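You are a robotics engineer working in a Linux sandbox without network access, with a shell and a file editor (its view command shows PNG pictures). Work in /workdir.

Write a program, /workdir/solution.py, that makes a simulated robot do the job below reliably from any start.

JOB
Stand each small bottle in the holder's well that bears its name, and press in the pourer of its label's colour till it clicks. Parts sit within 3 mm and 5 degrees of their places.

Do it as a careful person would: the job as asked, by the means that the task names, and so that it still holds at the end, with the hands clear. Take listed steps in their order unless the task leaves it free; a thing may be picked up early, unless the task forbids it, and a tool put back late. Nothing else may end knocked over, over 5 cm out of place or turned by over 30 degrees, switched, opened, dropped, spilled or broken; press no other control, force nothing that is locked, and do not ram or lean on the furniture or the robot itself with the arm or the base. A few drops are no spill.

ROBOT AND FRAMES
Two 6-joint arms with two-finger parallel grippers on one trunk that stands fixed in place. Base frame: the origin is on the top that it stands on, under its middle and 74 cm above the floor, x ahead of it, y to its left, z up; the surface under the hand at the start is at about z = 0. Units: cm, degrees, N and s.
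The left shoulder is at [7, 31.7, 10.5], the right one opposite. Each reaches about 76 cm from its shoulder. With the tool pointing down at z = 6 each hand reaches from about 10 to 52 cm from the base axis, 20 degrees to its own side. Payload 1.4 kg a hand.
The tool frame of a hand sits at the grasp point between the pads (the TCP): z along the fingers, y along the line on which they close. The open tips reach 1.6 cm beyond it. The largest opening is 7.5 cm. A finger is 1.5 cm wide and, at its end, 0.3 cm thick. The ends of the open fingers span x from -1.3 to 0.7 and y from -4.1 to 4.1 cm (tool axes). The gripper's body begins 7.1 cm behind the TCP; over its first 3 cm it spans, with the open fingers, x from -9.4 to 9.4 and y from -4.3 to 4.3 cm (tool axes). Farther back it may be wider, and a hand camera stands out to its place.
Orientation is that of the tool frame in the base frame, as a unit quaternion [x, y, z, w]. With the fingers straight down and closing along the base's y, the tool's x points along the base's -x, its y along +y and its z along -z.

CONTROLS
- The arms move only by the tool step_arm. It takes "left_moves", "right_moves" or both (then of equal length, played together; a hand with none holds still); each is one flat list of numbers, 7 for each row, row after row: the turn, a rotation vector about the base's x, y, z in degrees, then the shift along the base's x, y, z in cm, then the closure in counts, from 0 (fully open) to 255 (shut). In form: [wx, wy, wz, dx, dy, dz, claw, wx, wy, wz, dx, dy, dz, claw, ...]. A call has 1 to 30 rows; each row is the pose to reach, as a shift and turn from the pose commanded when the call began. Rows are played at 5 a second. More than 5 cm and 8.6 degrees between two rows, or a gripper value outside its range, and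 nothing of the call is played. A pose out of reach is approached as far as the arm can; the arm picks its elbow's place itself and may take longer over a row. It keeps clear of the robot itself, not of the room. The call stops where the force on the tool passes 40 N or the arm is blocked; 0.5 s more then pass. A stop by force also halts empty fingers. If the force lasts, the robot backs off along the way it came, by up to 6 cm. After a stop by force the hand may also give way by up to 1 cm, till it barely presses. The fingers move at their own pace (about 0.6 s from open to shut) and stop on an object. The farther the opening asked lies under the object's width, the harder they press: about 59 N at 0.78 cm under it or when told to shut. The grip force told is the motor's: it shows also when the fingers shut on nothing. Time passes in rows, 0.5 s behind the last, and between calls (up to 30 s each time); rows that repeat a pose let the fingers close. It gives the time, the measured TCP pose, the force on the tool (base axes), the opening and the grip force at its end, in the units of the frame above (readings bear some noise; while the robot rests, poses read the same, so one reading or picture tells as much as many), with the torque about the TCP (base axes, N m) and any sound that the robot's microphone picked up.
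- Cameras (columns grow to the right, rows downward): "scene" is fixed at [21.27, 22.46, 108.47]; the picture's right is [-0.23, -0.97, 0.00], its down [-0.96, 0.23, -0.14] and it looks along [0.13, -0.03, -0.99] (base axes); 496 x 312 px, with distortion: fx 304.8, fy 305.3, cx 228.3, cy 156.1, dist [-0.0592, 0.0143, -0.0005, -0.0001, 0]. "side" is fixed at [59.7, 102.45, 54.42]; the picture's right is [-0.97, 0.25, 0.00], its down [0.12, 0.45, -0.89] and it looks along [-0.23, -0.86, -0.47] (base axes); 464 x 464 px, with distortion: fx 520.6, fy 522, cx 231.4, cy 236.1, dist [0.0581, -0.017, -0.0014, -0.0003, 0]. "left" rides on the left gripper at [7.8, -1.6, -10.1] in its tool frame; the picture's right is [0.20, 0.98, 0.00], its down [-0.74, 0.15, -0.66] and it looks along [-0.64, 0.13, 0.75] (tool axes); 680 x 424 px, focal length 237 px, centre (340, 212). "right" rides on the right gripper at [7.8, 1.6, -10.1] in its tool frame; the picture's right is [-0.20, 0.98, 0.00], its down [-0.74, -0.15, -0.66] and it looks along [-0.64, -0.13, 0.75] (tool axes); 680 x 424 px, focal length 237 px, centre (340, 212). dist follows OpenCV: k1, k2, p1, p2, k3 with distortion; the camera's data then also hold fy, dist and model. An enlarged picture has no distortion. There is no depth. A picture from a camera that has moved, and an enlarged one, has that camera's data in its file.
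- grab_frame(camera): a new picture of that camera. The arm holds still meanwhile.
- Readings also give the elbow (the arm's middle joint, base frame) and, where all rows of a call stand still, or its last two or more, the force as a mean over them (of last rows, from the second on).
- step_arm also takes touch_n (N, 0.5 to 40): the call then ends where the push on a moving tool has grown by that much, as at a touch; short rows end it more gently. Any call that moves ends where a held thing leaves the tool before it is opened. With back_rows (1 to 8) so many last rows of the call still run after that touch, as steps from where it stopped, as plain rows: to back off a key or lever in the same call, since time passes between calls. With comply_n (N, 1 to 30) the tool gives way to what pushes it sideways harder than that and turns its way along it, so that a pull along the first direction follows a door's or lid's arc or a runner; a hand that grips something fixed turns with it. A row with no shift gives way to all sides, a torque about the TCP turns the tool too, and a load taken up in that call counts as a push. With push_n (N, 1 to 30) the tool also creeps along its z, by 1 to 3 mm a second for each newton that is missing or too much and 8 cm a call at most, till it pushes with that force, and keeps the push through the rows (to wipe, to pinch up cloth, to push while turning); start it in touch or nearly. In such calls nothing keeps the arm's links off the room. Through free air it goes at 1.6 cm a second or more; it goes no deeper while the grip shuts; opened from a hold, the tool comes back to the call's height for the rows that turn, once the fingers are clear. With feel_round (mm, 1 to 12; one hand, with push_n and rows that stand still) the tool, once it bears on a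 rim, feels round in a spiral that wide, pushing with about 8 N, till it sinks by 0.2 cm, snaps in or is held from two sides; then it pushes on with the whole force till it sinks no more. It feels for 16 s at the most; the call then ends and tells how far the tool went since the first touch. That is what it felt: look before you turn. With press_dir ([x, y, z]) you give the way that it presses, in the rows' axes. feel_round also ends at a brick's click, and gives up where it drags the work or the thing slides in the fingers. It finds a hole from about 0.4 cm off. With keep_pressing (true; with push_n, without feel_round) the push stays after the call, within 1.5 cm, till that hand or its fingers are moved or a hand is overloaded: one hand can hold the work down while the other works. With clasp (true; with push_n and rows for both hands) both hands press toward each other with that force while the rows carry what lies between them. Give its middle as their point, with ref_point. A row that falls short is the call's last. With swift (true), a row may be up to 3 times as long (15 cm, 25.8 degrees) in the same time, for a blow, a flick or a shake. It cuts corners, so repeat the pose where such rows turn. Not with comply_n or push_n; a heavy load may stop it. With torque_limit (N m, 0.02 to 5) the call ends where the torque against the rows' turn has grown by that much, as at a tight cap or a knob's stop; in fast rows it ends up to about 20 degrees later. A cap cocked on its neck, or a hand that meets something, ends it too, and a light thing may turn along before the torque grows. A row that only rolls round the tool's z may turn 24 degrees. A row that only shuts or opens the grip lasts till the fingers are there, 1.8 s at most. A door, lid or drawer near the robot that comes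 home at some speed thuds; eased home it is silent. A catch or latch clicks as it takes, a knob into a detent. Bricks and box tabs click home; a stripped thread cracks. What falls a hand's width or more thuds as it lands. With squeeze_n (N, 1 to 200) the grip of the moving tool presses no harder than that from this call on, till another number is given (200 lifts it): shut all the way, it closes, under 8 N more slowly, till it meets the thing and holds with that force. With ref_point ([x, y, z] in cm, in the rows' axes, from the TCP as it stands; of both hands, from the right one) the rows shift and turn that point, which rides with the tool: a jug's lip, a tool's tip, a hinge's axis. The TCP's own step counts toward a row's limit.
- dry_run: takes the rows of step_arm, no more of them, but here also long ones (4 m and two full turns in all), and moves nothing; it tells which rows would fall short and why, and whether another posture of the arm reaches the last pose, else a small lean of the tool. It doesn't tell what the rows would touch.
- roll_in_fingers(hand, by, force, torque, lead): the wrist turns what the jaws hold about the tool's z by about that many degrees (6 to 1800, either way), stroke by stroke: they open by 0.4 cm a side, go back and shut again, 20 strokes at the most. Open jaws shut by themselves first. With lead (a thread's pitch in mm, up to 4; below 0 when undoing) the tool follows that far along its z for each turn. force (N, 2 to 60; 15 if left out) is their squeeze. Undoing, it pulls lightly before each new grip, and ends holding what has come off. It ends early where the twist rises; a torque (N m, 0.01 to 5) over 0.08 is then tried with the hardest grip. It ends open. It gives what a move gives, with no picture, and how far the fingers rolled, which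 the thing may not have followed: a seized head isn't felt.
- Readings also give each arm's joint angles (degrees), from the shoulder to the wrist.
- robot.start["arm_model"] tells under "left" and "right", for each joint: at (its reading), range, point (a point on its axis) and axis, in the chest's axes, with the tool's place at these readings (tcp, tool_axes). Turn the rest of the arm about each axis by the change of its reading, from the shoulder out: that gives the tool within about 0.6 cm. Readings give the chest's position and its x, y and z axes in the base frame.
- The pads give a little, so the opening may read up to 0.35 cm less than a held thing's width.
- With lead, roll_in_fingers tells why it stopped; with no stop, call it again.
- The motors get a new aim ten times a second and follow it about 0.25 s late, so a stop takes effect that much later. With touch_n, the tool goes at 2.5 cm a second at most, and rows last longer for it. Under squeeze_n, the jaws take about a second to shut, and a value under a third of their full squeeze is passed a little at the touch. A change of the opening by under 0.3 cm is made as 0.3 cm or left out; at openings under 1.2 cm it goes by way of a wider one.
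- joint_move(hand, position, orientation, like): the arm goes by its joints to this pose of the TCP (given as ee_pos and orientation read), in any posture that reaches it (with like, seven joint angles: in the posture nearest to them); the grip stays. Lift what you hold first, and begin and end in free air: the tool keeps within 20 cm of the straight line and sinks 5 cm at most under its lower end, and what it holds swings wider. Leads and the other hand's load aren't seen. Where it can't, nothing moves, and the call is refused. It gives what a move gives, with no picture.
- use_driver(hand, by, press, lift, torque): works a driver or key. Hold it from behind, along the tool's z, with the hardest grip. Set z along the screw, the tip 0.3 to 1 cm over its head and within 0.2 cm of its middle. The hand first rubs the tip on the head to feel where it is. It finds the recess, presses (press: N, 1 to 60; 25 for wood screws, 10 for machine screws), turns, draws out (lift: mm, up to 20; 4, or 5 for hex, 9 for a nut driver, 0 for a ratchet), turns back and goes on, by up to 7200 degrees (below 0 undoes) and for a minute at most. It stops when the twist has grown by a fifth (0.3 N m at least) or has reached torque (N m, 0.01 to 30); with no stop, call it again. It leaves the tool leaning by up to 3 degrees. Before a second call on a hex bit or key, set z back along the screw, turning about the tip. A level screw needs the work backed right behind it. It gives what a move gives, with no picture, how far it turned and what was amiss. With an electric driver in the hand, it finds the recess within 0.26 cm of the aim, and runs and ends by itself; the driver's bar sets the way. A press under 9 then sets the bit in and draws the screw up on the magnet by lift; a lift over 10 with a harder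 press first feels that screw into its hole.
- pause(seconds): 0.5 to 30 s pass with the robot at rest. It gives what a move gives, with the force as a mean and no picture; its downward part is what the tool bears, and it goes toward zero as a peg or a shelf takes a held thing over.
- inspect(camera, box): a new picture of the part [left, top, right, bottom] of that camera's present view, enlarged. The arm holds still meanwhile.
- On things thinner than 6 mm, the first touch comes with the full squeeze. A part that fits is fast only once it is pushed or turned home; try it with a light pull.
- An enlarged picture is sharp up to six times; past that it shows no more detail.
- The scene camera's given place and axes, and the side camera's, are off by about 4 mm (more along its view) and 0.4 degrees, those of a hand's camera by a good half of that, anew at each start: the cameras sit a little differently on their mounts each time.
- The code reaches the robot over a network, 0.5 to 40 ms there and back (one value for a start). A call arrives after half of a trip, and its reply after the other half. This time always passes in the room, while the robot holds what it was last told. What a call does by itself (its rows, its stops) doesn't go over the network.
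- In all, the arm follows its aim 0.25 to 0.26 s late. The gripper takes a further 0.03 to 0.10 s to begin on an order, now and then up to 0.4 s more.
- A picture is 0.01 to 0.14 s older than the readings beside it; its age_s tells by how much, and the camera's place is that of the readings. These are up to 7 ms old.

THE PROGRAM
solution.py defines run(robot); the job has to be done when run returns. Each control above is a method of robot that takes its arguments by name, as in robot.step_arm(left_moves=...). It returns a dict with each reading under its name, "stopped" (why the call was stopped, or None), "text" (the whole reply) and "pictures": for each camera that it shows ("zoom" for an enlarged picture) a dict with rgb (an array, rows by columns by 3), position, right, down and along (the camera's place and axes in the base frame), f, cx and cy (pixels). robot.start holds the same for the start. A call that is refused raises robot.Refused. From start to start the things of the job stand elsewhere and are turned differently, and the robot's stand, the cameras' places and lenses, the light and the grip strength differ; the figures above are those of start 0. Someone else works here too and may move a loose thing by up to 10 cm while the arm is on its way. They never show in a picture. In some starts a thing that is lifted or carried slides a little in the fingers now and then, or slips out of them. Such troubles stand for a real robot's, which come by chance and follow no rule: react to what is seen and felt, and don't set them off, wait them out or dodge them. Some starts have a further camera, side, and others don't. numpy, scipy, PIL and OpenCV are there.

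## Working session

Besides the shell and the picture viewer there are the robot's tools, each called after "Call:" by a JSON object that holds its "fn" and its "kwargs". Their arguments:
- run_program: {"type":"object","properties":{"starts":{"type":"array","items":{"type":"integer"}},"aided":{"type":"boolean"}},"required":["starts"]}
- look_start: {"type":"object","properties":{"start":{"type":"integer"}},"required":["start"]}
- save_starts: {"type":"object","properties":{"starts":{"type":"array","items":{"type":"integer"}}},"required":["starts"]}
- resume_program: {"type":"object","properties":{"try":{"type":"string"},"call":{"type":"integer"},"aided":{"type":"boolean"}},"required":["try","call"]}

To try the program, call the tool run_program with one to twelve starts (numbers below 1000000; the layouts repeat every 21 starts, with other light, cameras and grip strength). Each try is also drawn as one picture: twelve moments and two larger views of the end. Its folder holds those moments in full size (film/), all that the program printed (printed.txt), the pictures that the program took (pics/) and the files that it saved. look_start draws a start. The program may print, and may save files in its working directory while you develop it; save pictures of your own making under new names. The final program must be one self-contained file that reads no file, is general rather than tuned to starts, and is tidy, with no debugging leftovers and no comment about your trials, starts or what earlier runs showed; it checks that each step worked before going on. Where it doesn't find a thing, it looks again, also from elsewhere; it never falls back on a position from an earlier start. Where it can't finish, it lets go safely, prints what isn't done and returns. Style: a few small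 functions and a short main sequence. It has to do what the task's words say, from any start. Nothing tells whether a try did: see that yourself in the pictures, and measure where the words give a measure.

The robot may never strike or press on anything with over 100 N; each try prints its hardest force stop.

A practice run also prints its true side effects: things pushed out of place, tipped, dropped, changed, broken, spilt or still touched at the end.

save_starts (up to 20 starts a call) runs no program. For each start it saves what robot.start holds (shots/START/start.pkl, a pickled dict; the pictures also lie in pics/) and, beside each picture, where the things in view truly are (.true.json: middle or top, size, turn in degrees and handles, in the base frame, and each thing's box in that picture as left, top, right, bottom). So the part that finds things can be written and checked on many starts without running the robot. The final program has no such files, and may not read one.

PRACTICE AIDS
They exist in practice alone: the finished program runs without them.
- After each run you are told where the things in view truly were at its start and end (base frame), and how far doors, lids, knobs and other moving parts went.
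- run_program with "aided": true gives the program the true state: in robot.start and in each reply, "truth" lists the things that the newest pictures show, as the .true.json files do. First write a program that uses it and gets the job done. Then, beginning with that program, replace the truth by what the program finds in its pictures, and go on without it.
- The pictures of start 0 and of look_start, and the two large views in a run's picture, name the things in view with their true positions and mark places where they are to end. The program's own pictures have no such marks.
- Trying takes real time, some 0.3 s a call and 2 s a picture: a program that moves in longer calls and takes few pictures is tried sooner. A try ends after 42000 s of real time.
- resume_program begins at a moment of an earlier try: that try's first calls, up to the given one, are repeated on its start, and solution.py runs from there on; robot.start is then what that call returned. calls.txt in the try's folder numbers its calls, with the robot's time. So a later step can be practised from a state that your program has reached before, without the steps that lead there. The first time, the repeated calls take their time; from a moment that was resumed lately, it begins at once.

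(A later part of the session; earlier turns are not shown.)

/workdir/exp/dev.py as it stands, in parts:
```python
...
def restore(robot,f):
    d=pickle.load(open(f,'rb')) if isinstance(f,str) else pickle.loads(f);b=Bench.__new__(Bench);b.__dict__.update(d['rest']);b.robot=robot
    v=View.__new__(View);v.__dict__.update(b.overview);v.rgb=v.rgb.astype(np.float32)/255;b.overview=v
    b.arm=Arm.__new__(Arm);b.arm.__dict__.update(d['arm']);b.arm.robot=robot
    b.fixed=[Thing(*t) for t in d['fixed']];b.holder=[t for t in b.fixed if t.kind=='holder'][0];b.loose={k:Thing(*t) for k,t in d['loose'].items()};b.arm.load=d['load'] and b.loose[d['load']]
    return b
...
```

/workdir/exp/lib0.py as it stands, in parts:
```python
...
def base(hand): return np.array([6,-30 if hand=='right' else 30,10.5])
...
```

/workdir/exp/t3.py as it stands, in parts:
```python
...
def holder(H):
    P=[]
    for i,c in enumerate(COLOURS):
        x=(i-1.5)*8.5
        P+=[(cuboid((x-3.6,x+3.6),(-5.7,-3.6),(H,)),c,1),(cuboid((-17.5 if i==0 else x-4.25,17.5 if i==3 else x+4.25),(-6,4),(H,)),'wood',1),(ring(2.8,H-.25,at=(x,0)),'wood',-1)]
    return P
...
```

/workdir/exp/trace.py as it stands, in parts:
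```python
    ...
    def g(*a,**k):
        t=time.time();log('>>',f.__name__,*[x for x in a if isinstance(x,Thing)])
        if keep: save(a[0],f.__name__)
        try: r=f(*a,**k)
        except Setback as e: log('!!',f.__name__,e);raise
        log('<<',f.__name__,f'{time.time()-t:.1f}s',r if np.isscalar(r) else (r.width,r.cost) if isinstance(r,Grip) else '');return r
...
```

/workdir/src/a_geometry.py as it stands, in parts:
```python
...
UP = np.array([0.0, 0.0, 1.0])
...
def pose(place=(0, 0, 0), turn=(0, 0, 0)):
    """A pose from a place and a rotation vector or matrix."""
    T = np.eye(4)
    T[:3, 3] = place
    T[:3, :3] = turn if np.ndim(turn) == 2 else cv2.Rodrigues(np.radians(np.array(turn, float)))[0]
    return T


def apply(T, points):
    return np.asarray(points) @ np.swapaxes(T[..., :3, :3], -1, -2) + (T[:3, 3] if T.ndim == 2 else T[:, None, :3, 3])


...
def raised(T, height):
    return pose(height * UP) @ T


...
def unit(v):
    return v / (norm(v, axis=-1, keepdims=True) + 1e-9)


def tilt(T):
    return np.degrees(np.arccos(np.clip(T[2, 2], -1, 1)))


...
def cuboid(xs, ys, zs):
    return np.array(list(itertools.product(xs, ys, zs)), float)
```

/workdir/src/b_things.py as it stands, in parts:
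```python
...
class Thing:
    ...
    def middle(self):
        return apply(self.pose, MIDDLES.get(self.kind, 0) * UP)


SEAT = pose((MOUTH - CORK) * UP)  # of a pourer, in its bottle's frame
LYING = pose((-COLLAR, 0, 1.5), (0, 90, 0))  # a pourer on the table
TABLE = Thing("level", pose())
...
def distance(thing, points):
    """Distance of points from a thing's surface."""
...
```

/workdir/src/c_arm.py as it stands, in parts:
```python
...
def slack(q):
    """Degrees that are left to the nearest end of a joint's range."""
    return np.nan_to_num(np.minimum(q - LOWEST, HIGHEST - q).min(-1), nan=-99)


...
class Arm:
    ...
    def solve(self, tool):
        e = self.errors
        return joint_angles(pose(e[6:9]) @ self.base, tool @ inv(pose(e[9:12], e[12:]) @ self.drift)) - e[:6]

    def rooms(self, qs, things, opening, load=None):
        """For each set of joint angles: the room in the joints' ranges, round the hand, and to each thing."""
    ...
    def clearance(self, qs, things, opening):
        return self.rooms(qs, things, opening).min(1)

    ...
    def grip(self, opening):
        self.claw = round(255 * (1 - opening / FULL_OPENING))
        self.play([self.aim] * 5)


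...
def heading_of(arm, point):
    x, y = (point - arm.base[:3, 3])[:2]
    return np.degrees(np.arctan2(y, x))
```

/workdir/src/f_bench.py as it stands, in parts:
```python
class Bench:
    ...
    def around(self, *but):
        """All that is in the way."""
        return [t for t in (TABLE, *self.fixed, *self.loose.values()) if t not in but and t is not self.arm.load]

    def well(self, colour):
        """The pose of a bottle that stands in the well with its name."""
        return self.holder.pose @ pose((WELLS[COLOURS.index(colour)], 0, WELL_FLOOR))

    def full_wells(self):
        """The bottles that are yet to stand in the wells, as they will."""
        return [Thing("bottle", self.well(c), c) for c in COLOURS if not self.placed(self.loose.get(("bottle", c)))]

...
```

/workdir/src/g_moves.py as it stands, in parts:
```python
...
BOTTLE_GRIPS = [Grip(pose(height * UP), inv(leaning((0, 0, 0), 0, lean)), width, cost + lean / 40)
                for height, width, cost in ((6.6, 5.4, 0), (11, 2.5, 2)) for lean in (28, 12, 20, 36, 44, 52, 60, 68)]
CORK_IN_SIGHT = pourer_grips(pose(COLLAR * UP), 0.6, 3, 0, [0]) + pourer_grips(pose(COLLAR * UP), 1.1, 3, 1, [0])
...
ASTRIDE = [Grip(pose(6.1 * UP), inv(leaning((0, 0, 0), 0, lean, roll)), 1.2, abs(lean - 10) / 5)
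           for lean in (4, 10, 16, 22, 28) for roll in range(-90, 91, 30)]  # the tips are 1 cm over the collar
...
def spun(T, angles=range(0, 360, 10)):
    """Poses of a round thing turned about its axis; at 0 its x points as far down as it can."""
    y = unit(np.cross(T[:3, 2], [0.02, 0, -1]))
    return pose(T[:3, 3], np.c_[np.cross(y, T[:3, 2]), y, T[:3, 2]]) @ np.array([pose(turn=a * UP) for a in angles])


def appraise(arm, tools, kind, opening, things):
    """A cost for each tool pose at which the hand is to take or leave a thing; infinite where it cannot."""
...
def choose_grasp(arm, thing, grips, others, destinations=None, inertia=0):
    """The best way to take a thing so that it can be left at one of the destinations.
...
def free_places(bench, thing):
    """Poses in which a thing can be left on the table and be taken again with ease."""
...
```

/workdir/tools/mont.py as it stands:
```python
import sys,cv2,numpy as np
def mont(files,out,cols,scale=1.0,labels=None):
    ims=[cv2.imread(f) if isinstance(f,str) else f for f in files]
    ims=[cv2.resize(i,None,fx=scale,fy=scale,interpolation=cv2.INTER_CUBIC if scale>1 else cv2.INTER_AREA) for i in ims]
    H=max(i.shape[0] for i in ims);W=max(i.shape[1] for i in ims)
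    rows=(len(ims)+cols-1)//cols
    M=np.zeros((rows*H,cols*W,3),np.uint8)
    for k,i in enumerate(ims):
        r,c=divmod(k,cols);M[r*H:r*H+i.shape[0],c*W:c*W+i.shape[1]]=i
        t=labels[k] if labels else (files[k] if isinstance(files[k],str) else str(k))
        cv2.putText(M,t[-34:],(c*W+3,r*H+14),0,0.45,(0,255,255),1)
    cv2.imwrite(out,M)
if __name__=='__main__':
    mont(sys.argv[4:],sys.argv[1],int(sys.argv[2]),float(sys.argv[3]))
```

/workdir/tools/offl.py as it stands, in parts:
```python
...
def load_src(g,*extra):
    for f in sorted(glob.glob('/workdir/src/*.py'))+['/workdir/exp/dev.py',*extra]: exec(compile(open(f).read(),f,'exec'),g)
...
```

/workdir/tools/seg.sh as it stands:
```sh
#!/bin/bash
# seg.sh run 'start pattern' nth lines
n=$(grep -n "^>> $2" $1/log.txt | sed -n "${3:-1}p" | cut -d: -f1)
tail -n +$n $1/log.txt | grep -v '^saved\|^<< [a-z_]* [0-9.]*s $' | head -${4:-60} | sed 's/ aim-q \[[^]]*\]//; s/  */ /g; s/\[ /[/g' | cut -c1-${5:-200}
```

View /workdir/v/m.png

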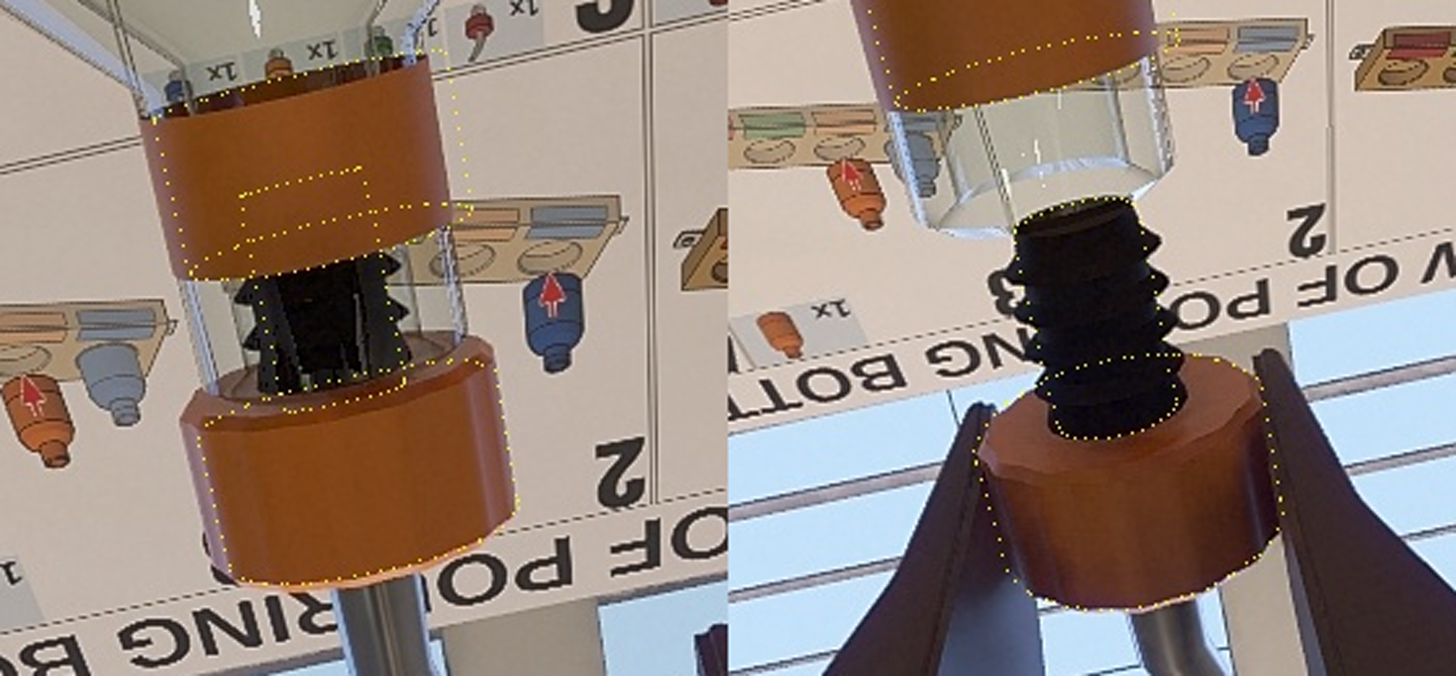

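```bash
cd /workdir; tools/seg.sh runs/028_start1 'stand red' 1 32; grep '^== survey' runs/028_start1/log.txt | sed -n 2p | cut -c1-500; grep -n saved runs/028_start1/log.txt | sed -n '8,16p'
```

```text
>> stand red bottle
>> take red bottle
>> reach_for red bottle
260 t=413.3 n5 held [41.13 -19.01 15.02] F [0.16 -0.41 -1.26] op 7.5 
261 t=416.8 n14 held [42.08 -48.12 14.06] F [0.1 0.6 0.2] op 7.5 
 look d059 hand [0.2 0.13 0.07 0.33 -0.17 -0.14] | h 1.0 | br [0.61 0.3 0.78] [-0.01 0.07 0. -0.2 0.04 0. ]
264 t=418.6 n5 held [42.2 -47.92 14.12] F [-0.95 0.65 -0.08] op 7.5 
265 t=421.4 n10 held [43.16 -48.35 9.03] F [-1.2 -0.8 0.1] op 7.5 
 look d060 hand [0.02 -0.09 0.03 -0.12 -0.01 -0.08] | h 1.9 | br [0.61 0.4 0.88] [0.06 0.03 -0. -0.02 0.07 0. ]
268 t=423.7 n8 held [43.54 -48.71 6.5 ] F [-1.6 0.8 0.3] op 7.5 
269 t=425.8 n8 held [43.74 -48.68 6.57] F [0.8 -1.8 -0.5] op 7.5 
<< reach_for 10.9s (5.4, 0.3)
270 t=427.6 n5 held [43.76 -48.65 6.57] F [0.87 -0.67 -0.09] op 5.3 
271 t=429.9 n9 held [43.71 -48.62 4.05] F [-3.5 2.3 -3.8] op 5.3 
>> bring
!! bring the red bottle cannot be brought to its place as it is held
!! stand the red bottle cannot be brought to its place as it is held
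>> back_out
272 t=431.7 n6 held [43.74 -48.69 6.74] F [-3.4 1.9 -4.8] op 5.3 
>> set_aside red bottle
>> bring
!! bring no free way was found
!! set_aside no free way was found
>> set_aside red bottle
>> bring
!! bring no free way was found
!! set_aside no free way was found
>> lower
273 t=445.8 n7 held [43.76 -48.65 6.65] F [-2.4 1.4 -3.5] op 5.3 
274 t=447.8 n7 held [43.71 -48.61 6.07] F [-3. 1.3 -4.1] op 5.3 
275 t=450.1 n8 held [43.94 -48.78 5.66] F [1.1 -0.8 -1.2] op 5.3 
276 t=452.1 n7 held [43.86 -48.76 4.95] F [-1.4 0.9 -3. ] op 5.3 
== survey 26s | None block [ 31.1 -25.9  -0. ] 0 | blue bottle [26.3 12.4  6. ] 0 | orange bottle [12.   5.8  6. ] 0 | green bottle [ 51.4 -10.    6. ] 0 | red bottle [ 43.7 -48.8   6. ] 0 | blue pourer [ 20.4 -30.5   1.5] 90 | orange pourer [ 15.6 -10.2   1.5] 90 | green pourer [ 30.3 -36.6   1.5] 89 | red pourer [ 28.1 -53.4   1.5] 90
271:saved 219 stand
320:saved 259 stand
339:saved 271 back_out
342:saved 272 set_aside
347:saved 272 set_aside
393:saved 313 stand
412:saved 325 back_out
415:saved 326 set_aside
420:saved 326 set_aside
```

```bash
cd /workdir; tools/seg.sh runs/028_start16 'insert blue' 1 150 | grep -v '^[0-9]* t=.*n[789] ' ; grep -n saved runs/028_start16/log.txt | tail -3; grep -n saved runs/028_start15/log.txt | tail -2
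```

```text
>> insert blue pourer
>> take blue pourer
>> reach_for blue pourer
230 t=374.3 n5 held [44.84 -22.3 15.5 ] F [-3.37 -0.93 -1.91] op 5.21 
231 t=378.1 n16 held [18.44 -29.09 7.77] F [0.4 -0.5 1.7] op 5.21 
 look d049 hand [0.34 -0.43 -0.04 -0.08 -0.91 -0.61] | h 0.9 | pb [1. 0.99] [0.6 -0.13 0. 0.18 -0.03 0.82]
234 t=380.1 n5 held [18.82 -29.85 7.54] F [0.39 -0.27 0.94] op 5.21 
235 t=381.8 n6 held [19.57 -30.44 4.77] F [-0.4 1.8 0.9] op 5.21 
 look d050 hand [-0. 0.14 -0.16 0.17 -0.56 0.23] | h 0.8 | pb [0.83 0.97] [-0.11 0.07 0.01 -0. 0.05 -0.36]
238 t=384.5 n10 held [19.62 -31.35 2.45] F [0. 0.5 1.6] op 5.21 
<< reach_for 10.4s (3, 1.0)
239 t=386.3 n5 held [19.68 -31.43 2.47] F [-0.09 0.57 0.45] op 2.83 
>> bring
241 t=392.8 n19 held [27.56 -4.24 15.02] F [1.1 0.1 1.4] op 2.83 
>> line_up blue bottle
 look d051 hand [-0.18 -0.19 -0.29 -0.36 -0.37 0.03] | h 0.0 | pb [0.86 0.74] [-0.46 -0.1 0.61 0.2 -9.61 -0.64] | bb [0. 0. 0.87] [0. 0.03 0. 0.09 0.17 -0. ]
 look d052 hand [0.02 0.18 -0.04 0.36 0.32 -0.52] | h 0.9 | pb [1. 0.63] [-0.29 -0.05 0.29 -0.24 -0.46 0. ] | bb [0.12 0.43 0.77] [-0.08 -0.1 -0.01 -0.01 0.17 -0. ]
 look d053 hand [0.02 -0. 0.01 0.24 -0.02 -0.05] | h 0.8 | pb [0.98 0.64] [-0.11 -0.05 0.15 0.16 0.84 0.05] | bb [0.15 0.42 0.7 ] [-0.01 -0.05 -0. -0.09 0.06 -0. ]
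 look d054 hand [0.06 -0.04 -0.06 -0.08 -0.01 0.24] | h 0.9 | pb [0.86 0.64] [0. 0. 0.01 -0.19 1. 0.35] | bb [0.15 0.44 0.69] [0. -0.04 -0. -0.04 0.04 -0. ]
>> lower
<< lower 4.2s 0.06999859739601
>> line_up blue bottle
 look d055 hand [0. -0.1 0.02 0.1 0.08 -0.09] | h 0.8 | pb [0.94 0.59] [-0.01 -0.01 0. -0.1 -0.42 -0.01] | bb [0.12 0.43 0.74] [-0.01 0. -0. -0.01 0.04 -0. ]
 look d056 hand [0.03 0. -0. -0. -0.07 -0. ] | h 0.8 | pb [0.97 0.63] [-0.03 -0. 0.03 0.1 -0.98 -0.14] | bb [0.14 0.43 0.71] [-0. -0.01 -0. 0.01 0.06 -0. ]
>> lower
<< lower 6.1s 0.16342237689183214
268 t=426.1 n11 held [27.85 -4.18 13.68] F [0.2 0.2 -1.3] op 2.83 
>> line_up blue bottle
 look d057 hand [-0.08 0.07 -0.02 -0.03 -0.09 0.04] | h 0.9 | pb [0.94 0.63] [0.02 0.01 -0.01 -0. 1.1 0.1 ] | bb [0.09 0.44 0.68] [0.01 0. 0. 0.02 0.05 -0. ]
 look d058 hand [0.05 0.01 0.05 0.14 0.19 0.08] | h 0.8 | pb [0.99 0.68] [-0.02 -0.01 0.02 0.05 -0.03 -0.18] | bb [0.15 0.42 0.8 ] [-0.01 0.01 -0. -0.02 -0.01 -0. ]
>> lower
<< lower 4.2s -0.00023957193980272962
>> line_up blue bottle
 look d059 hand [0.01 -0.08 -0.08 -0.06 0.06 0.05] | h 0.8 | pb [0.96 0.63] [-0. -0.01 0. -0.05 -0.02 -0.02] | bb [0.15 0.42 0.75] [0. 0.01 -0. 0.01 -0.01 -0. ]
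280 t=438.7 n5 held [28.16 -3.87 13.35] F [-0.7 -0.7 -0.9] op 2.83 
 look d060 hand [-0.01 0.01 0.05 -0.07 -0.12 -0. ] | h 0.8 | pb [0.92 0.52] [0. 0. -0. -0.05 0.22 0.1 ] | bb [0.12 0.43 0.71] [0.01 -0.03 -0. -0. 0.03 -0. ]
>> lower
<< lower 5.8s 0.32399917727026306
290 t=455.3 n10 held [28.11 -4.06 13.58] F [-0.3 0.2 -2.6] op 2.83 
>> line_up blue bottle
 look d061 hand [-0.05 0.03 0. 0.03 0.03 -0.04] | h 0.7 | pb [0.94 0.68] [-0.01 -0.01 -0. 0.08 -0.23 -0.14] | bb [0.11 0.43 0.82] [-0.01 0.02 -0. 0.08 0.06 -0. ]
293 t=457.3 n6 held [27.46 -4.47 13.47] F [1.1 0. 0.7] op 2.83 
 look d062 hand [0.16 -0.08 0.03 0.04 -0.08 0.03] | h 0.8 | pb [0.91 0.63] [0.01 0.01 -0.01 -0.17 0.5 0.12] | bb [0.15 0.43 0.73] [-0. -0.01 0. -0.05 -0.03 -0. ]
 look d063 hand [-0.06 -0.01 -0.02 0.05 0.09 -0.14] | h 0.8 | pb [1. 0.52] [-0.01 -0. 0.02 -0.01 -0.2 -0.13] | bb [0.16 0.44 0.85] [0.01 0.01 0. 0.03 -0.01 -0. ]
>> lower
<< lower 12.9s 1.688116518520907
>> let_go
312 t=487.4 n3 held [27.51 -4.26 11.54] F [-0.64 -0.49 0.03] op 2.83 
313 t=489.1 n5 held [26.06 -5.58 14.32] F [0.07 -0.23 -0.1 ] op 5.04 
 look d064 hand [-0.07 0.22 -0. -0.59 0.18 0.91] | h 2.9 | bb [0.36 0.05 0.89] | pb [0.01 0.39] [-0.95 0.1 -0.88 1.13 -0.02 0. ]
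 look d065 hand [-0.06 -0.09 -0.05 -0.02 -0.05 0.28] | h 2.9 | bb [0.36 0.43 0.86] | pb [0.95 0.01] [2.77 2.83 -3.27 0.8 -0.91 0. ]
>> insert blue pourer
>> take blue pourer
>> reach_for blue pourer
319 t=496.7 n5 held [22.29 -9.25 17.29] F [0.66 -0.28 -1.46] op 5.04 
 look d066 hand [-0.39 0.43 -0.28 -0.26 0.28 -0.07] | h 1.6 | bb [0.57 0.95 0.75] | pb [0.02 0.18] [-0.09 0.12 -0.06 -0.38 0.04 0. ]
 look d067 hand [0.11 0.01 0.01 0.12 -0.28 -0.04] | h 1.8 | bb [0.57 0.95 0.68] | pb [0.97 0.19] [-0.29 0.15 1.52 -0.98 1.39 -0. ]
325 t=501.6 n5 held [25.73 -5.63 12.3 ] F [-0.58 0.18 1.07] op 5.04 
 look d068 hand [0.34 -0.01 -0.01 -0.58 0.51 0.04] | h 0.8 | bb [0.51 0.46 0.82] | pb [1. 0.22] [-0.21 -0.66 -0.22 3.57 -5.01 0. ]
329 t=506.8 n12 held [27.5 -4.24 12.33] F [0.8 0.8 0.9] op 5.04 
330 t=509.7 n12 held [29.35 -2.58 11.37] F [-0.9 -2.2 -0.2] op 5.04 
<< reach_for 14.1s (3, 0.0)
332 t=513.5 n5 held [29.42 -2.45 12.11] F [0.35 0.18 -0.33] op 2.16 
!! take the fingers missed the blue pourer
!! insert the fingers missed the blue pourer
>> back_out
333 t=514.7 n3 held [29.47 -2.53 12.06] F [-0.15 0.27 -0.1 ] op 2.16 
334 t=516.4 n5 held [29.45 -2.51 12.06] F [-0.43 0.1 0.17] op 5.66 
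335 t=518.1 n6 held [27.45 -4.43 13.18] F [1.8 1.5 0.5] op 5.66 
336 t=519.6 n5 held [25.34 -6.37 14.04] F [2.2 0.8 0.8] op 5.66 
337 t=524.3 n20 held [32.29 -20.98 23.99] F [-1. 1. -2.8] op 5.66 
 look d069 hand [0.22 0.23 0.08 0.21 -0.46 0.21] | h 5.3 
339 t=529.2 n21 held [30.37 -44.52 24.27] F [-0.4 0.5 -1.3] op 5.66 
 look d070 hand [-0.12 -0.08 -0.05 -0.03 0.29 0.13] | h 1.9 
341 t=532.5 n13 held [21.08 -34.41 24.01] F [0.8 -0.9 2.4] op 5.66 
 look d071 hand [0.16 -0.01 0.21 0.52 -0.47 -0.39] | h 4.5 
345 t=535.3 n10 held [20.84 -21.71 24. ] F [0.4 0.1 -1.1] op 5.66 
 look d072 hand [-0.03 -0.01 -0.08 -0.1 0.05 -0.05] | h 7.0 
347 t=538.0 n10 held [10.45 -14.87 23.98] F [0. -1.6 1. ] op 5.66 
 look d073 hand [-0. -0.3 -0.24 -0.82 0.02 0.15] | h 6.9 
351 t=541.4 n13 held [6.42 -7.18 23.92] F [0.8 -0.3 1.6] op 5.66 
 look d074 hand [-0.02 -0.32 -0.12 -0.47 0.17 -0.41] | h 2.0 
353 t=546.1 n20 held [27.88 -12.61 24.04] F [0.1 -0.5 -1.6] op 5.66 
 look d075 hand [-0.14 -0.12 -0.2 -0.35 0.03 0.01] | h 4.4 
== survey 24s | None block [30.3 -25.9 -0. ] 0 | blue bottle [27.8 -3.6 7. ] 0 | orange bottle [33.6 -10.2 7. ] 0 | green bottle [39.7 -16.2 7. ] 0 | red bottle [45.6 -22.2 7. ] 0 | blue pourer [4.1 -
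>> set_aside blue pourer
>> take blue pourer
>> reach_for blue pourer
355 t=556.0 n5 held [28.01 -12.56 24.19] F [-1.22 -0.62 -1.49] op 4.18 
356 t=559.6 n15 held [5.79 -11.5 7.95] F [0.9 1.5 0.7] op 4.18 
 look d076 hand [0.13 -0.19 -0.42 -0.8 -0.58 0.09] | h 1.8 | pb [0.91 0.37] [-0.02 0.44 0.01 0.09 -0.05 -0.03]
359 t=562.2 n5 held [5.9 -11.69 7.53] F [1.3 0.82 0.67] op 4.18 
360 t=564.0 n6 held [4.94 -10.14 4.96] F [0.7 0.2 1.1] op 4.18 
 look d077 hand [0.09 0.02 -0.06 -0.3 0.02 0.12] | h 1.5 | pb [0.91 0.36] [0.02 -0. 0. 0. -0.02 -0.19]
<< reach_for 16.7s (3, 1.25)
369 t=578.4 n5 held [4.32 -9.5 2.52] F [0.63 0.31 1.72] op 2.86 
>> bring
371 t=585.5 n21 held [6.24 -15.14 4.43] F [-0.8 -0.1 0.3] op 2.86 
875:saved 699 press
902:saved 725 insert
976:saved 794 press
1902:saved 1799 insert
2138:saved 2038 press
```

```bash
cd /workdir; cd runs/028_start16; python3 ../../tools/mont.py ../../v/m.png 3 0.75 d050_look_0.jpg d051_look_0.jpg d054_look_0.jpg d063_look_0.jpg d064_look_0.jpg d065_look_0.jpg
```

```text
(no output)
```

View /workdir/v/m.png

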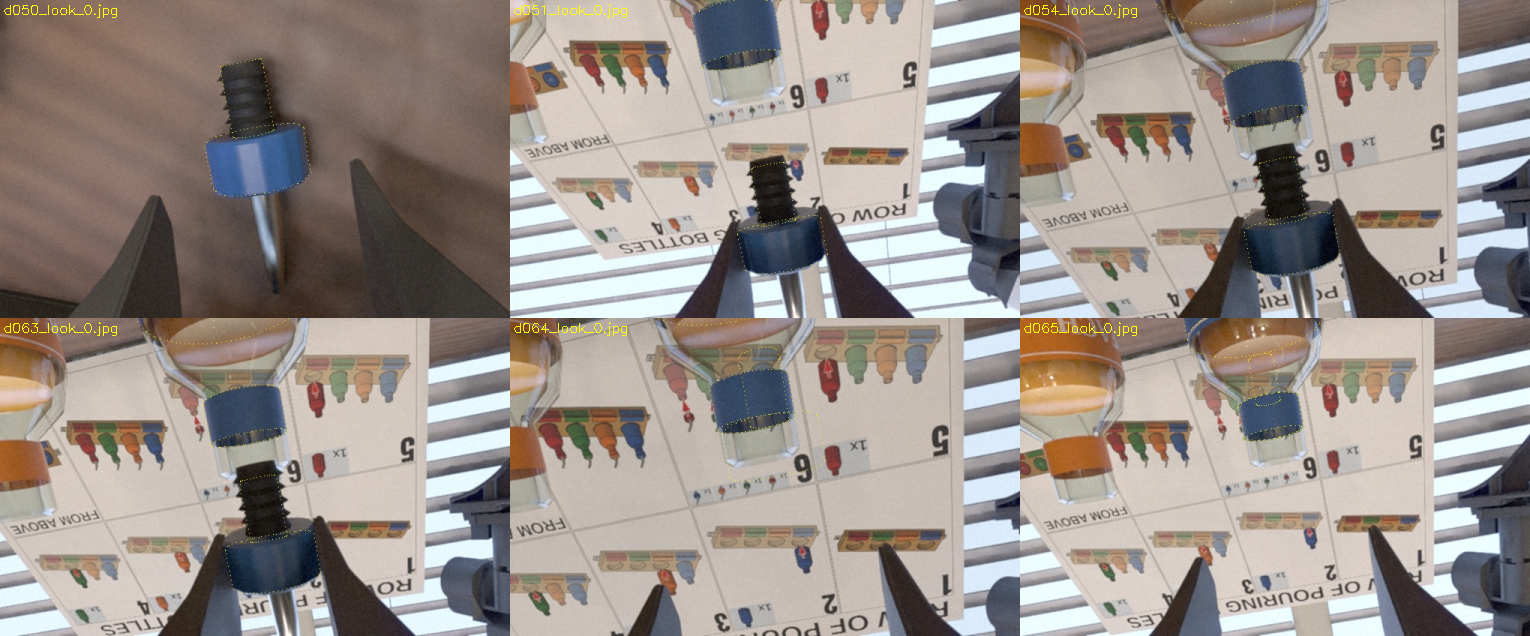

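```bash
cd /workdir; cat > exp/t23.py <<'E'
from tools.offl import *
load_src(globals())
b=restore(None,'runs/028_start1/state271.pkl');arm=b.arm;t=arm.load
print(t.pose, arm.opening,arm.q)
W=spun(b.well('red'));tools=raised(W,.4)@inv(t.pose);qs=arm.solve(tools);ok=slack(qs)>0
th=b.around(TABLE);print([str(x) for x in th]);print(np.c_[np.arange(36)[ok],arm.rooms(qs[ok],th,7.3)])
print('now',arm.rooms(arm.q[None],b.around(),arm.opening,t))
b0=restore(None,'runs/028_start1/state259.pkl');g=choose_grasp(b0.arm,b0.loose['bottle','red'],BOTTLE_GRIPS,b0.around(b0.loose['bottle','red'],TABLE),W);print(g.cost,g.grip.cost,g.tool)
for f,c in (('runs/028_start16/state794.pkl','red'),('runs/028_start15/state2038.pkl','red')):
  b=restore(None,f);arm=b.arm;t=b.loose['pourer',c];print(inv(b.well(c)@SEAT)@t.pose,tilt(t.pose))
  for G in ASTRIDE[::3]:
    tools=spun(t.pose@G.part)@inv(G.held);qs=arm.solve(tools);c1=arm.clearance(qs,[t],G.width+.6)
    print('%.2f %d %.1f'%(c1.max(),(slack(qs)>1).sum(),appraise(arm,tools,'pourer',3.4,b.around(t,TABLE)).min()),end=' | ')
  print()
E
python3 - < exp/t23.py
```

```text
[[-0.92  0.35 -0.18  1.19]
 [ 0.36  0.93  0.01 -0.07]
 [ 0.17 -0.05 -0.98  6.46]
 [ 0.    0.    0.    1.  ]] 5.3 [-25.61  33.71 -25.81 -18.62   0.7    4.5 ]
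['None pole', 'None arm', "('blue', 'orange', 'green', 'red') holder", 'None leaflet', 'None block', 'blue bottle', 'orange bottle', 'green bottle', 'blue pourer', 'orange pourer', 'green pourer', 'red pourer']
[[ 0.   20.08 15.82 27.21 40.82  2.85 16.15  8.24 12.19  4.92  2.59 16.07 22.6  16.97 27.78]
 [ 1.   20.63 14.65 27.18 42.    2.85 15.69  8.75 13.2   6.08  3.04 16.05 22.56 17.49 27.88]
 [ 2.   20.87 13.8  27.15 42.05  2.85 15.27  9.32 14.5   7.57  2.38 16.03 22.52 16.84 27.9 ]
 [ 3.   20.79 13.32 27.12 41.11  2.85 15.06  9.93 15.99  9.24  1.8  16.01 22.47 15.93 27.93]
 [ 4.   20.39 13.27 27.08 40.06  2.85 15.08 10.55 17.06  9.    1.37 15.99 22.42 15.32 27.04]
 [ 5.   19.68 13.64 27.05 39.23  2.85 15.32 11.16 16.85  8.75  1.08 15.96 22.37 15.04 25.74]
 [ 6.   18.69 14.39 27.02 38.67  2.85 15.77 10.62 16.81  8.68  0.97 15.93 22.32 14.92 24.69]
 [ 7.   17.43 15.47 27.   38.38  2.85 16.11  9.99 16.94  8.8   1.   15.91 22.27 15.18 23.96]
 [ 8.   15.94 16.78 26.98 38.34  2.85 15.5   9.39 16.49  8.58  0.82 15.88 22.23 15.78 23.6 ]
 [ 9.   14.27 17.84 26.96 38.56  2.85 15.1   8.83 15.55  7.97  0.37 15.85 22.18 16.69 23.64]
 [10.   12.46 17.59 26.95 39.03  2.85 14.93  8.32 14.68  7.1   0.23 15.82 22.15 16.59 24.06]
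 [11.   10.57 17.33 26.94 39.74  2.85 14.97  7.89 14.1   6.35 -0.2  15.79 22.11 16.26 24.85]
 [12.    8.65 17.06 26.94 39.06  2.85 15.24  7.56 13.84  6.01 -0.18 15.76 22.09 16.04 25.95]
 [13.    6.78 16.79 26.95 38.53  2.85 15.73  7.38 13.93  6.14  0.32 15.74 22.07 15.95 27.29]
 [14.    5.02 16.54 26.96 38.27  2.85 16.11  7.35 14.36  6.72  1.26 15.73 22.07 15.98 27.99]
 [28.    7.57 16.94 27.33 35.72  2.85 13.84  7.81 17.2   9.2   1.65 15.99 22.6  15.57 25.47]
 [29.    9.48 17.21 27.33 35.28  2.85 14.62  7.61 17.42  9.72  2.23 16.02 22.63 15.63 25.29]
 [30.   11.41 17.48 27.32 35.17  2.85 15.64  7.42 15.79  8.97  2.9  16.04 22.66 15.83 25.42]
 [31.   13.3  17.74 27.32 35.38  2.85 16.38  7.36 14.32  7.32  3.62 16.06 22.67 15.97 25.85]
 [32.   15.07 17.98 27.3  35.92  2.85 16.18  7.35 13.05  5.87  3.11 16.08 22.67 15.96 26.54]
 [33.   16.68 18.2  27.28 36.76  2.85 16.09  7.36 12.09  4.78  2.47 16.08 22.67 16.02 27.28]
 [34.   18.07 18.39 27.26 37.88  2.85 16.1   7.52 11.6   4.2   2.21 16.09 22.65 16.22 27.82]
 [35.   19.22 17.21 27.24 39.25  2.85 16.1   7.82 11.63  4.25  2.24 16.08 22.63 16.54 27.75]]
now [[16.62 12.    4.04 31.4  53.84 12.9  35.82 13.1  27.31 26.08 21.65 17.17 26.67 12.54 11.08]]
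0.781605024685736 0.3 [[ -0.85   0.5    0.18  43.65]
 [  0.49   0.87  -0.1  -48.84]
 [ -0.21  -0.    -0.98   6.6 ]
 [  0.     0.     0.     1.  ]]
[[-0.05 -1.    0.05  0.28]
 [ 1.   -0.05  0.03  0.59]
 [-0.02  0.05  1.    1.  ]
 [ 0.    0.    0.    1.  ]] 3.1632874300842855
-9.00 0 inf | -9.00 0 inf | -9.00 0 inf | -9.00 0 inf | -0.87 0 inf | -0.28 8 inf | 0.22 4 inf | -0.19 8 0.4 | 0.31 9 inf | -0.29 8 0.3 | -0.12 12 0.1 | -0.20 10 0.1 | 
[[ 0.98 -0.18  0.09  0.21]
 [ 0.19  0.98 -0.    0.22]
 [-0.09  0.02  1.    1.21]
 [ 0.    0.    0.    1.  ]] 5.137205782105237
-9.00 0 inf | -9.00 0 inf | -9.00 0 inf | -9.00 0 inf | -9.00 0 inf | -0.29 4 inf | -9.00 0 inf | -0.23 7 0.5 | 0.21 7 inf | -0.12 7 0.4 | 0.11 11 0.1 | -0.20 10 0.1 | 
```

```bash
cd /workdir; tools/seg.sh runs/028_start0 'set_aside orange' 1 34 | tail -16; tools/seg.sh runs/028_start0 'set_aside red' 2 34 | tail -22 ; grep -n saved runs/028_start0/log.txt | sed -n '4,12p';  tools/seg.sh runs/028_start16 'insert green' 1 26 | tail -16
```

```text
127 t=221.4 n7 held [55.46 44.75 3.52] F [-4.4 -1.8 -0.5] op 3.56 
128 t=223.5 n8 held [55.75 44.51 2.22] F [-3.8 -1.4 1.4] op 3.56 
129 t=225.6 n8 held [55.83 44.56 2.43] F [4.3 1.8 0.7] op 3.56 
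130 t=227.8 n8 held [55.66 44.25 2.57] F [0.5 -0.8 -0.1] op 3.56 
131 t=229.7 n7 held [56.16 44.54 3.15] F [3.7 1.8 1.3] op 3.56 
<< reach_for 26.8s (3, 2.0)
132 t=231.4 n5 held [56.14 44.55 3.14] F [-1.09 -0.38 0.15] op 2.84 
!! take a pose is out of reach
!! set_aside a pose is out of reach
>> back_out
133 t=233.3 n7 held [53.25 43.46 3.64] F [-3.6 -2.1 -1. ] op 2.84 
>> set_aside orange pourer
>> bring
134 t=238.9 n22 held [43.98 43.99 5.19] F [2. 2. 0.4] op 2.8 
 look d034 hand [0.1 -0.08 0. -0.03 0.02 -0.04] | h 1.0 | po [0.82 0.47] [0.05 0.18 0.1 1.06 -0.5 2.38]
137 t=240.9 n7 held [44.34 44.03 2.71] F [-0.1 -0.9 1.1] op 2.8 
198 t=352.6 n5 held [44.56 24.05 2.23] F [0.15 -0.31 1.51] op 0.76 
199 t=354.8 n9 held [45.54 29.46 5.09] F [-0.1 -0.1 -1.2] op 0.0 {'stopped': 'stopped in row 9 (left hand): the held thing left the tool; the commanded pose is now the measured one', 'stopped in row 9
!! take the arm was stopped: stopped in row 9 (left hand): the held thing left the tool; the commanded pose is now the measured one
!! set_aside the arm was stopped: stopped in row 9 (left hand): the held thing left the tool; the commanded pose is now the measured one
>> back_out
200 t=355.9 n3 held [44.48 24.14 5.73] F [0.32 -0.18 -0.02] op 0.0 
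201 t=357.6 n5 held [44.48 24.16 5.73] F [0.01 0.05 -0.18] op 3.52 
202 t=359.4 n6 held [44.26 23.76 8.35] F [0.2 -0.2 -1.2] op 3.52 
203 t=361.1 n6 held [44.3 23.5 11.3] F [-3.1 0.9 -1.6] op 3.52 
204 t=363.7 n10 held [31.22 18.43 24.18] F [0.8 -0.8 2. ] op 3.52 
 look d053 hand [-0.02 0.25 -0.09 0.4 -0.01 0.29] | h 5.4 
206 t=368.4 n20 held [12.33 8.09 24.05] F [2. 0. 1.8] op 3.52 
 look d054 hand [0.11 0.16 -0.08 0.47 -0.2 0.16] | h 8.3 
208 t=371.6 n13 held [14.35 16.22 24.41] F [0.8 -0.8 -0.3] op 3.52 
 look d055 hand [-0.15 0.04 -0.13 0.59 0. -0.03] | h 10.0 
212 t=374.3 n10 held [22.65 25.83 23.85] F [-1. -1.3 -1.5] op 3.52 
 look d056 hand [-0. -0.02 -0.01 0.18 0.12 0.02] | h 10.0 
214 t=377.0 n10 held [19.88 38.01 23.85] F [1. -0.2 0.6] op 3.52 
 look d057 hand [0.12 -0.12 0.07 -0.33 -0.18 0.05] | h 5.3 
218 t=380.2 n13 held [25.57 49.82 23.79] F [-0.8 -0.8 -1.5] op 3.52 
 look d058 hand [0.15 -0.14 0.06 -0.34 -0.11 0.12] | h 7.6 
220 t=384.9 n20 held [33.96 27.71 24.19] F [0.4 0.7 -1. ] op 3.52 
129:saved 109 set_aside
157:saved 132 back_out
160:saved 133 set_aside
196:saved 166 set_aside
199:saved 166 back_out
220:saved 187 set_aside
237:saved 199 back_out
259:saved 221 stand
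315:saved 268 stand
<< reach_for 11.1s (3, 2.0)
597 t=925.0 n5 held [32.26 -26.95 4.78] F [-1.33 0.6 2.72] op 2.83 
598 t=927.3 n9 held [32.81 -27.33 4.99] F [-0.5 0. -1.1] op 2.83 
>> bring
599 t=930.3 n11 held [39.41 -15.98 14.84] F [-1.8 -1.2 -2.1] op 2.83 
>> line_up green bottle
 look d120 hand [-0.07 -0.03 0.27 0.14 0.16 -0.1 ] | h 3.8 | pg [0.65 0.56] [0.12 -0.05 0.05 -0.14 3.53 0.05] | bg [0.56 0.2 0.6 ] [0.08 -0. -0.01 0.04 0.01 -0. ]
602 t=932.3 n6 held [39.87 -16.26 13.05] F [2.5 -0.2 2. ] op 2.83 
603 t=934.2 n7 held [39.54 -16.22 12.94] F [1.8 0.1 1.2] op 2.83 
604 t=936.4 n8 held [39.68 -16.3 13.37] F [-0.1 0.3 -2.1] op 2.83 
605 t=938.3 n7 held [39.61 -16.01 13.15] F [-1.2 -1.2 -1.1] op 2.83 
606 t=940.2 n7 held [39.68 -16.13 13.1 ] F [-1.3 -0.8 -1.5] op 2.83 
 look d121 hand [-0.02 0.01 0.03 0.11 0.06 0.29] | h 2.9 | pg [0.7 0.56] [-0.03 -0.01 0.09 -0.28 0.36 0.3 ] | bg [0.46 0.22 0.74] [0. -0.02 -0. -0.15 0.07 -0. ]
>> lower
609 t=942.4 n7 held [39.8 -16.1 12.9] F [-1.6 -0.7 -1.1] op 2.83 
610 t=944.5 n8 held [39.79 -16.09 12.04] F [0.7 -1. 0.8] op 2.83 
```

```bash
cd /workdir; tools/seg.sh runs/028_start0 'set_aside red' 2 14 | tail -11; grep -n 'look d0[45][0-9]' runs/028_start0/log.txt | sed -n '12,13p' | cut -c1-30; cd runs/028_start0; python3 ../../tools/mont.py ../../v/m.png 3 0.75 d019_look_0.jpg d020_look_0.jpg d051_look_0.jpg d052_look_0.jpg d032_look_0.jpg d033_look_0.jpg
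```

```text
188 t=335.4 n5 held [34.04 27.85 23.84] F [0.92 0.43 1.21] op 2.88 
189 t=341.9 n29 held [44.3 23.83 8.39] F [-0.6 0.5 0.3] op 2.88 
 look d051 hand [0.05 0.22 0.12 0.19 -0.16 0.39] | h 11.1 | pr [0.89 1. ] [0.04 -0.04 0.03 0.36 -0.12 -0.97]
192 t=344.4 n5 held [44.35 24.05 8.49] F [-0.73 0.46 0. ] op 2.88 
193 t=346.3 n7 held [44.62 23.85 5.09] F [0.8 0. 0.7] op 2.88 
194 t=348.4 n8 held [44.53 23.91 4.78] F [-0.8 0.5 0. ] op 2.88 
 look d052 hand [-0.08 0.04 0.02 -0.02 0.04 -0.1 ] | h 9.3 | pr [0.85 0.84] [0. 0. 0.02 0.27 -0.07 0.03]
197 t=350.9 n9 held [44.56 24.05 2.25] F [0. 0. 0.2] op 2.88 
<< reach_for 16.9s (0.7, 3.0)
198 t=352.6 n5 held [44.56 24.05 2.23] F [0.15 -0.31 1.51] op 0.76 
199 t=354.8 n9 held [45.54 29.46 5.09] F [-0.1 -0.1 -1.2] op 0.0 {'stopped': 'stopped in row 9 (left hand): the held thing left the tool; the commanded pose is now the measured one', 'stopped in row 9
225: look d051 hand [ 0.05  0.
229: look d052 hand [-0.08  0.
```

View /workdir/v/m.png

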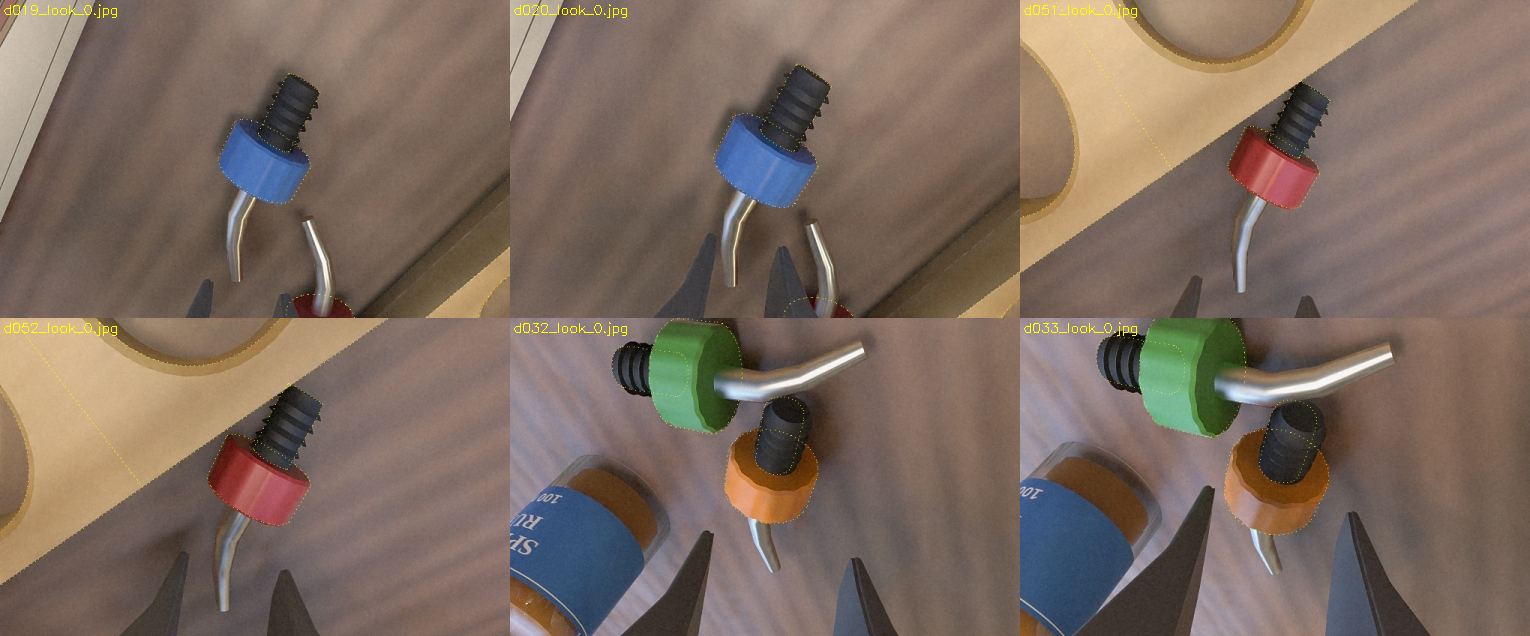

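```bash
cd /workdir; cat > exp/t24.py <<'E'
from tools.offl import *
load_src(globals())
b=restore(None,'runs/028_start0/state166.pkl');arm=b.arm;thing=b.loose['pourer','red']
others=b.around(thing,TABLE)+b.full_wells()
for t in b.loose.values(): print(t,t.middle(),end='; ')
print()
spots=cuboid(range(60,-9,-3),range(72,-12,-3),[0]);room=np.min([distance(o,spots+UP) for o in others],0)
grip=CORK_IN_SIGHT[0]
poses=np.array([pose(s,(heading_of(arm,s)+yaw)*UP)@LYING for s in spots for yaw in (-85,0,85)])
c=appraise(arm,poses@grip.part@inv(grip.held),'pourer',5.2,others).reshape(-1,3).min(1)
loc=apply(inv(b.holder.pose),spots);ins=(abs(loc[:,0])<30)&(loc[:,1]>-24)&(loc[:,1]<6)&(unit((spots-arm.base[:3,3])[:,:2])@unit((b.holder.pose-arm.base)[:2,3])>.5)
for r,cc,i in zip(room.reshape(23,-1),c.reshape(23,-1),ins.reshape(23,-1)): print(' '.join(('%d'%min(x,9) if x>0 else '#')+('+' if k<inf else ' ')+('*' if j else ' ') for x,k,j,inf in zip(r,cc,i,[np.inf]*99)))
b=restore(None,'runs/028_start1/state272.pkl');arm=b.arm;t=arm.load
pl=free_places(b,t);costs=appraise(arm,raised(pl,.4)@inv(t.pose),'bottle',7.3,b.around(TABLE));print(pl[costs.argmin()],costs.min())
E
python3 - < exp/t24.py; python3 -c "
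import pickle;d=pickle.load(open('shots/0/start.pkl','rb'));print(d['arm_model']['left']['range'])"
```

```text
None block [23.8 32.   0. ]; blue bottle [64.57 38.03  6.  ]; orange bottle [22.95 46.64  6.  ]; green bottle [14.98 -3.15  6.  ]; red bottle [35.86 12.34  6.  ]; blue pourer [34.8  54.24  1.51]; orange pourer [41.55 45.63  1.52]; green pourer [52.48 39.85  1.52]; red pourer [44.87 26.72  1.48]; 
9   9   9   9   9   9   9   9   8   5   3   1   2   4   4   2   0   #   #   #   #   #   #   #   #   #   #   #  
9   9   9   9   9   9   9   8   6   5   3   2   3   5   6   4   2   0   #   #   #   #   #   #   #   #   #   #  
9   9   9   9   9   9   9   6   4   3   1 * 0 * 1   4   6   6   4   2   0   #   #   #   #   #   #   #   #   #  
9   9   9   9   9   9   9   6   3   0 * 0 * 0 * 2 * 3   4   6   6   4   2   0   #   #   #   #   #   #   #   #  
9   9   9   9   9   9   8   6   3 * 2 * 2 * 2 * 2 * 0 * 2   4+  6   6+  4   2   0   #   #   #   #   #   #   #  
9   9   9   9   9   8   6   4 * 2 * 1 * 2 * 2 * 0 * # * # * 2   4+  6   6+  4+  2   0   #   #   #   #   #   #  
9   9   9   9   7   6   4+* 2 * 0+* #+* 0+* 0 * # * # * # * # * 2   4   5   3+  3+  2   0   #   #   #   #   #  
9   9   9   8   5   3+* 2 * 0+* 1+* 1 * 2 * 0 * # * 0 * # * # * # * 2   3   1+  0   1   1   0   #   #   #   0  
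9   9   9   6   4+* 1 * 0+* 0+* 2+* 4+* 4+* 2+* 0 * # * # * # * # * # * 2   #   #   0   3   1   #   #   0   2  
9   9   9   6+  3+  0+* 0 * 2 * 4+* 5+* 3 * 1 * 1 * 0 * # * 0 * # * # * # * 1   0   1+  4+  3+  1   0   2   4  
9   9   9   7+  4+  2+  2 * 4+* 4+* 4 * 1 * # * # * 1 * 0 * # * # * # * # * # * 1 * 3+  5+  5+  3   3   5   7  
9   9   9+  8+  6+  5+  5+  3 * 1 * 1 * 2 * 0 * # * # * 1 * 0 * # * # * # * # * # * 1 * 4   6   6   6   7   9  
9   9   9+  9+  9+  7+  4+  1   # * # * 2 * 2 * 0 * # * # * 1 * 0 * # * # * # * # * # * 2 * 5   6+  6   6   7  
9   9+  9+  9+  9+  7+  4+  2+  #+  # * 2 * 4 * 2 * 0 * # * # * 1 * 0 * # * # * # * 0 * 2 * 5 * 4+  3+  3   5  
9   9+  9+  9+  9+  8+  6+  3+  2+  2   4 * 6+* 4+* 2 * 0 * # * # * 2 * 0 * # * 0 * 2 * 5 * 4 * 1+* 0+  1   3  
9   9+  9+  9+  9+  9+  8+  6+  5+  5+  6+  8+* 6+* 4 * 2 * 0 * 1 * 4+* 2 * 1 * 2 * 5 * 6 * 3+* 0 * #   0   3  
9+  9+  9+  9+  9+  9+  9+  9+  8+  8+  9+  9+  8 * 6 * 4 * 2 * 3 * 6 * 5 * 4 * 5 * 7 * 6   4   1   0   1   3  
9+  9+  9+  9+  9+  9+  9+  9+  9+  9+  9+  9   9   8 * 6 * 5 * 6 * 8 * 7+  7   7   7   6+  4   4   3   3   5  
9+  9+  9+  9+  9+  9+  9+  9+  9+  9+  9+  9   9   9   9   8   9   9   9+  9+  8+  6+  3   1   1   1   3   6  
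9+  9+  9+  9+  9+  9+  9+  9+  9+  9+  9+  9   9   9   9   9   9   9   9+  9+  7+  4   1   #   #   #   1   4  
9+  9+  9+  9+  9+  9+  9+  9+  9+  9+  9+  9+  9   9   9   9   9   9   9+  9+  7+  4+  1   #   #   #   1   4  
9   9+  9+  9+  9+  9+  9+  9+  9+  9+  9+  9+  9+  9   9   9   9   9   9+  9+  7   4+  1   #   #   #   1   4  
9   9+  9+  9+  9+  9+  9+  9+  9+  9+  9+  9+  9+  9+  9+  9+  9   9   9+  9+  8+  6   3+  1   1   1   3   6+ 
[[ 0.   -1.    0.   18.59]
 [ 1.    0.    0.    4.14]
 [ 0.    0.    1.   -0.  ]
 [ 0.    0.    0.    1.  ]] 2.5364723493547414e-05
[[-148.0, 173.0], [-88.0, 118.0], [0.0, 0.0], [2.0, 175.0], [-88.0, 88.0], [2.0, 178.0], [-118.0, 118.0]]
```

View /workdir/runs/028_start0/film.png

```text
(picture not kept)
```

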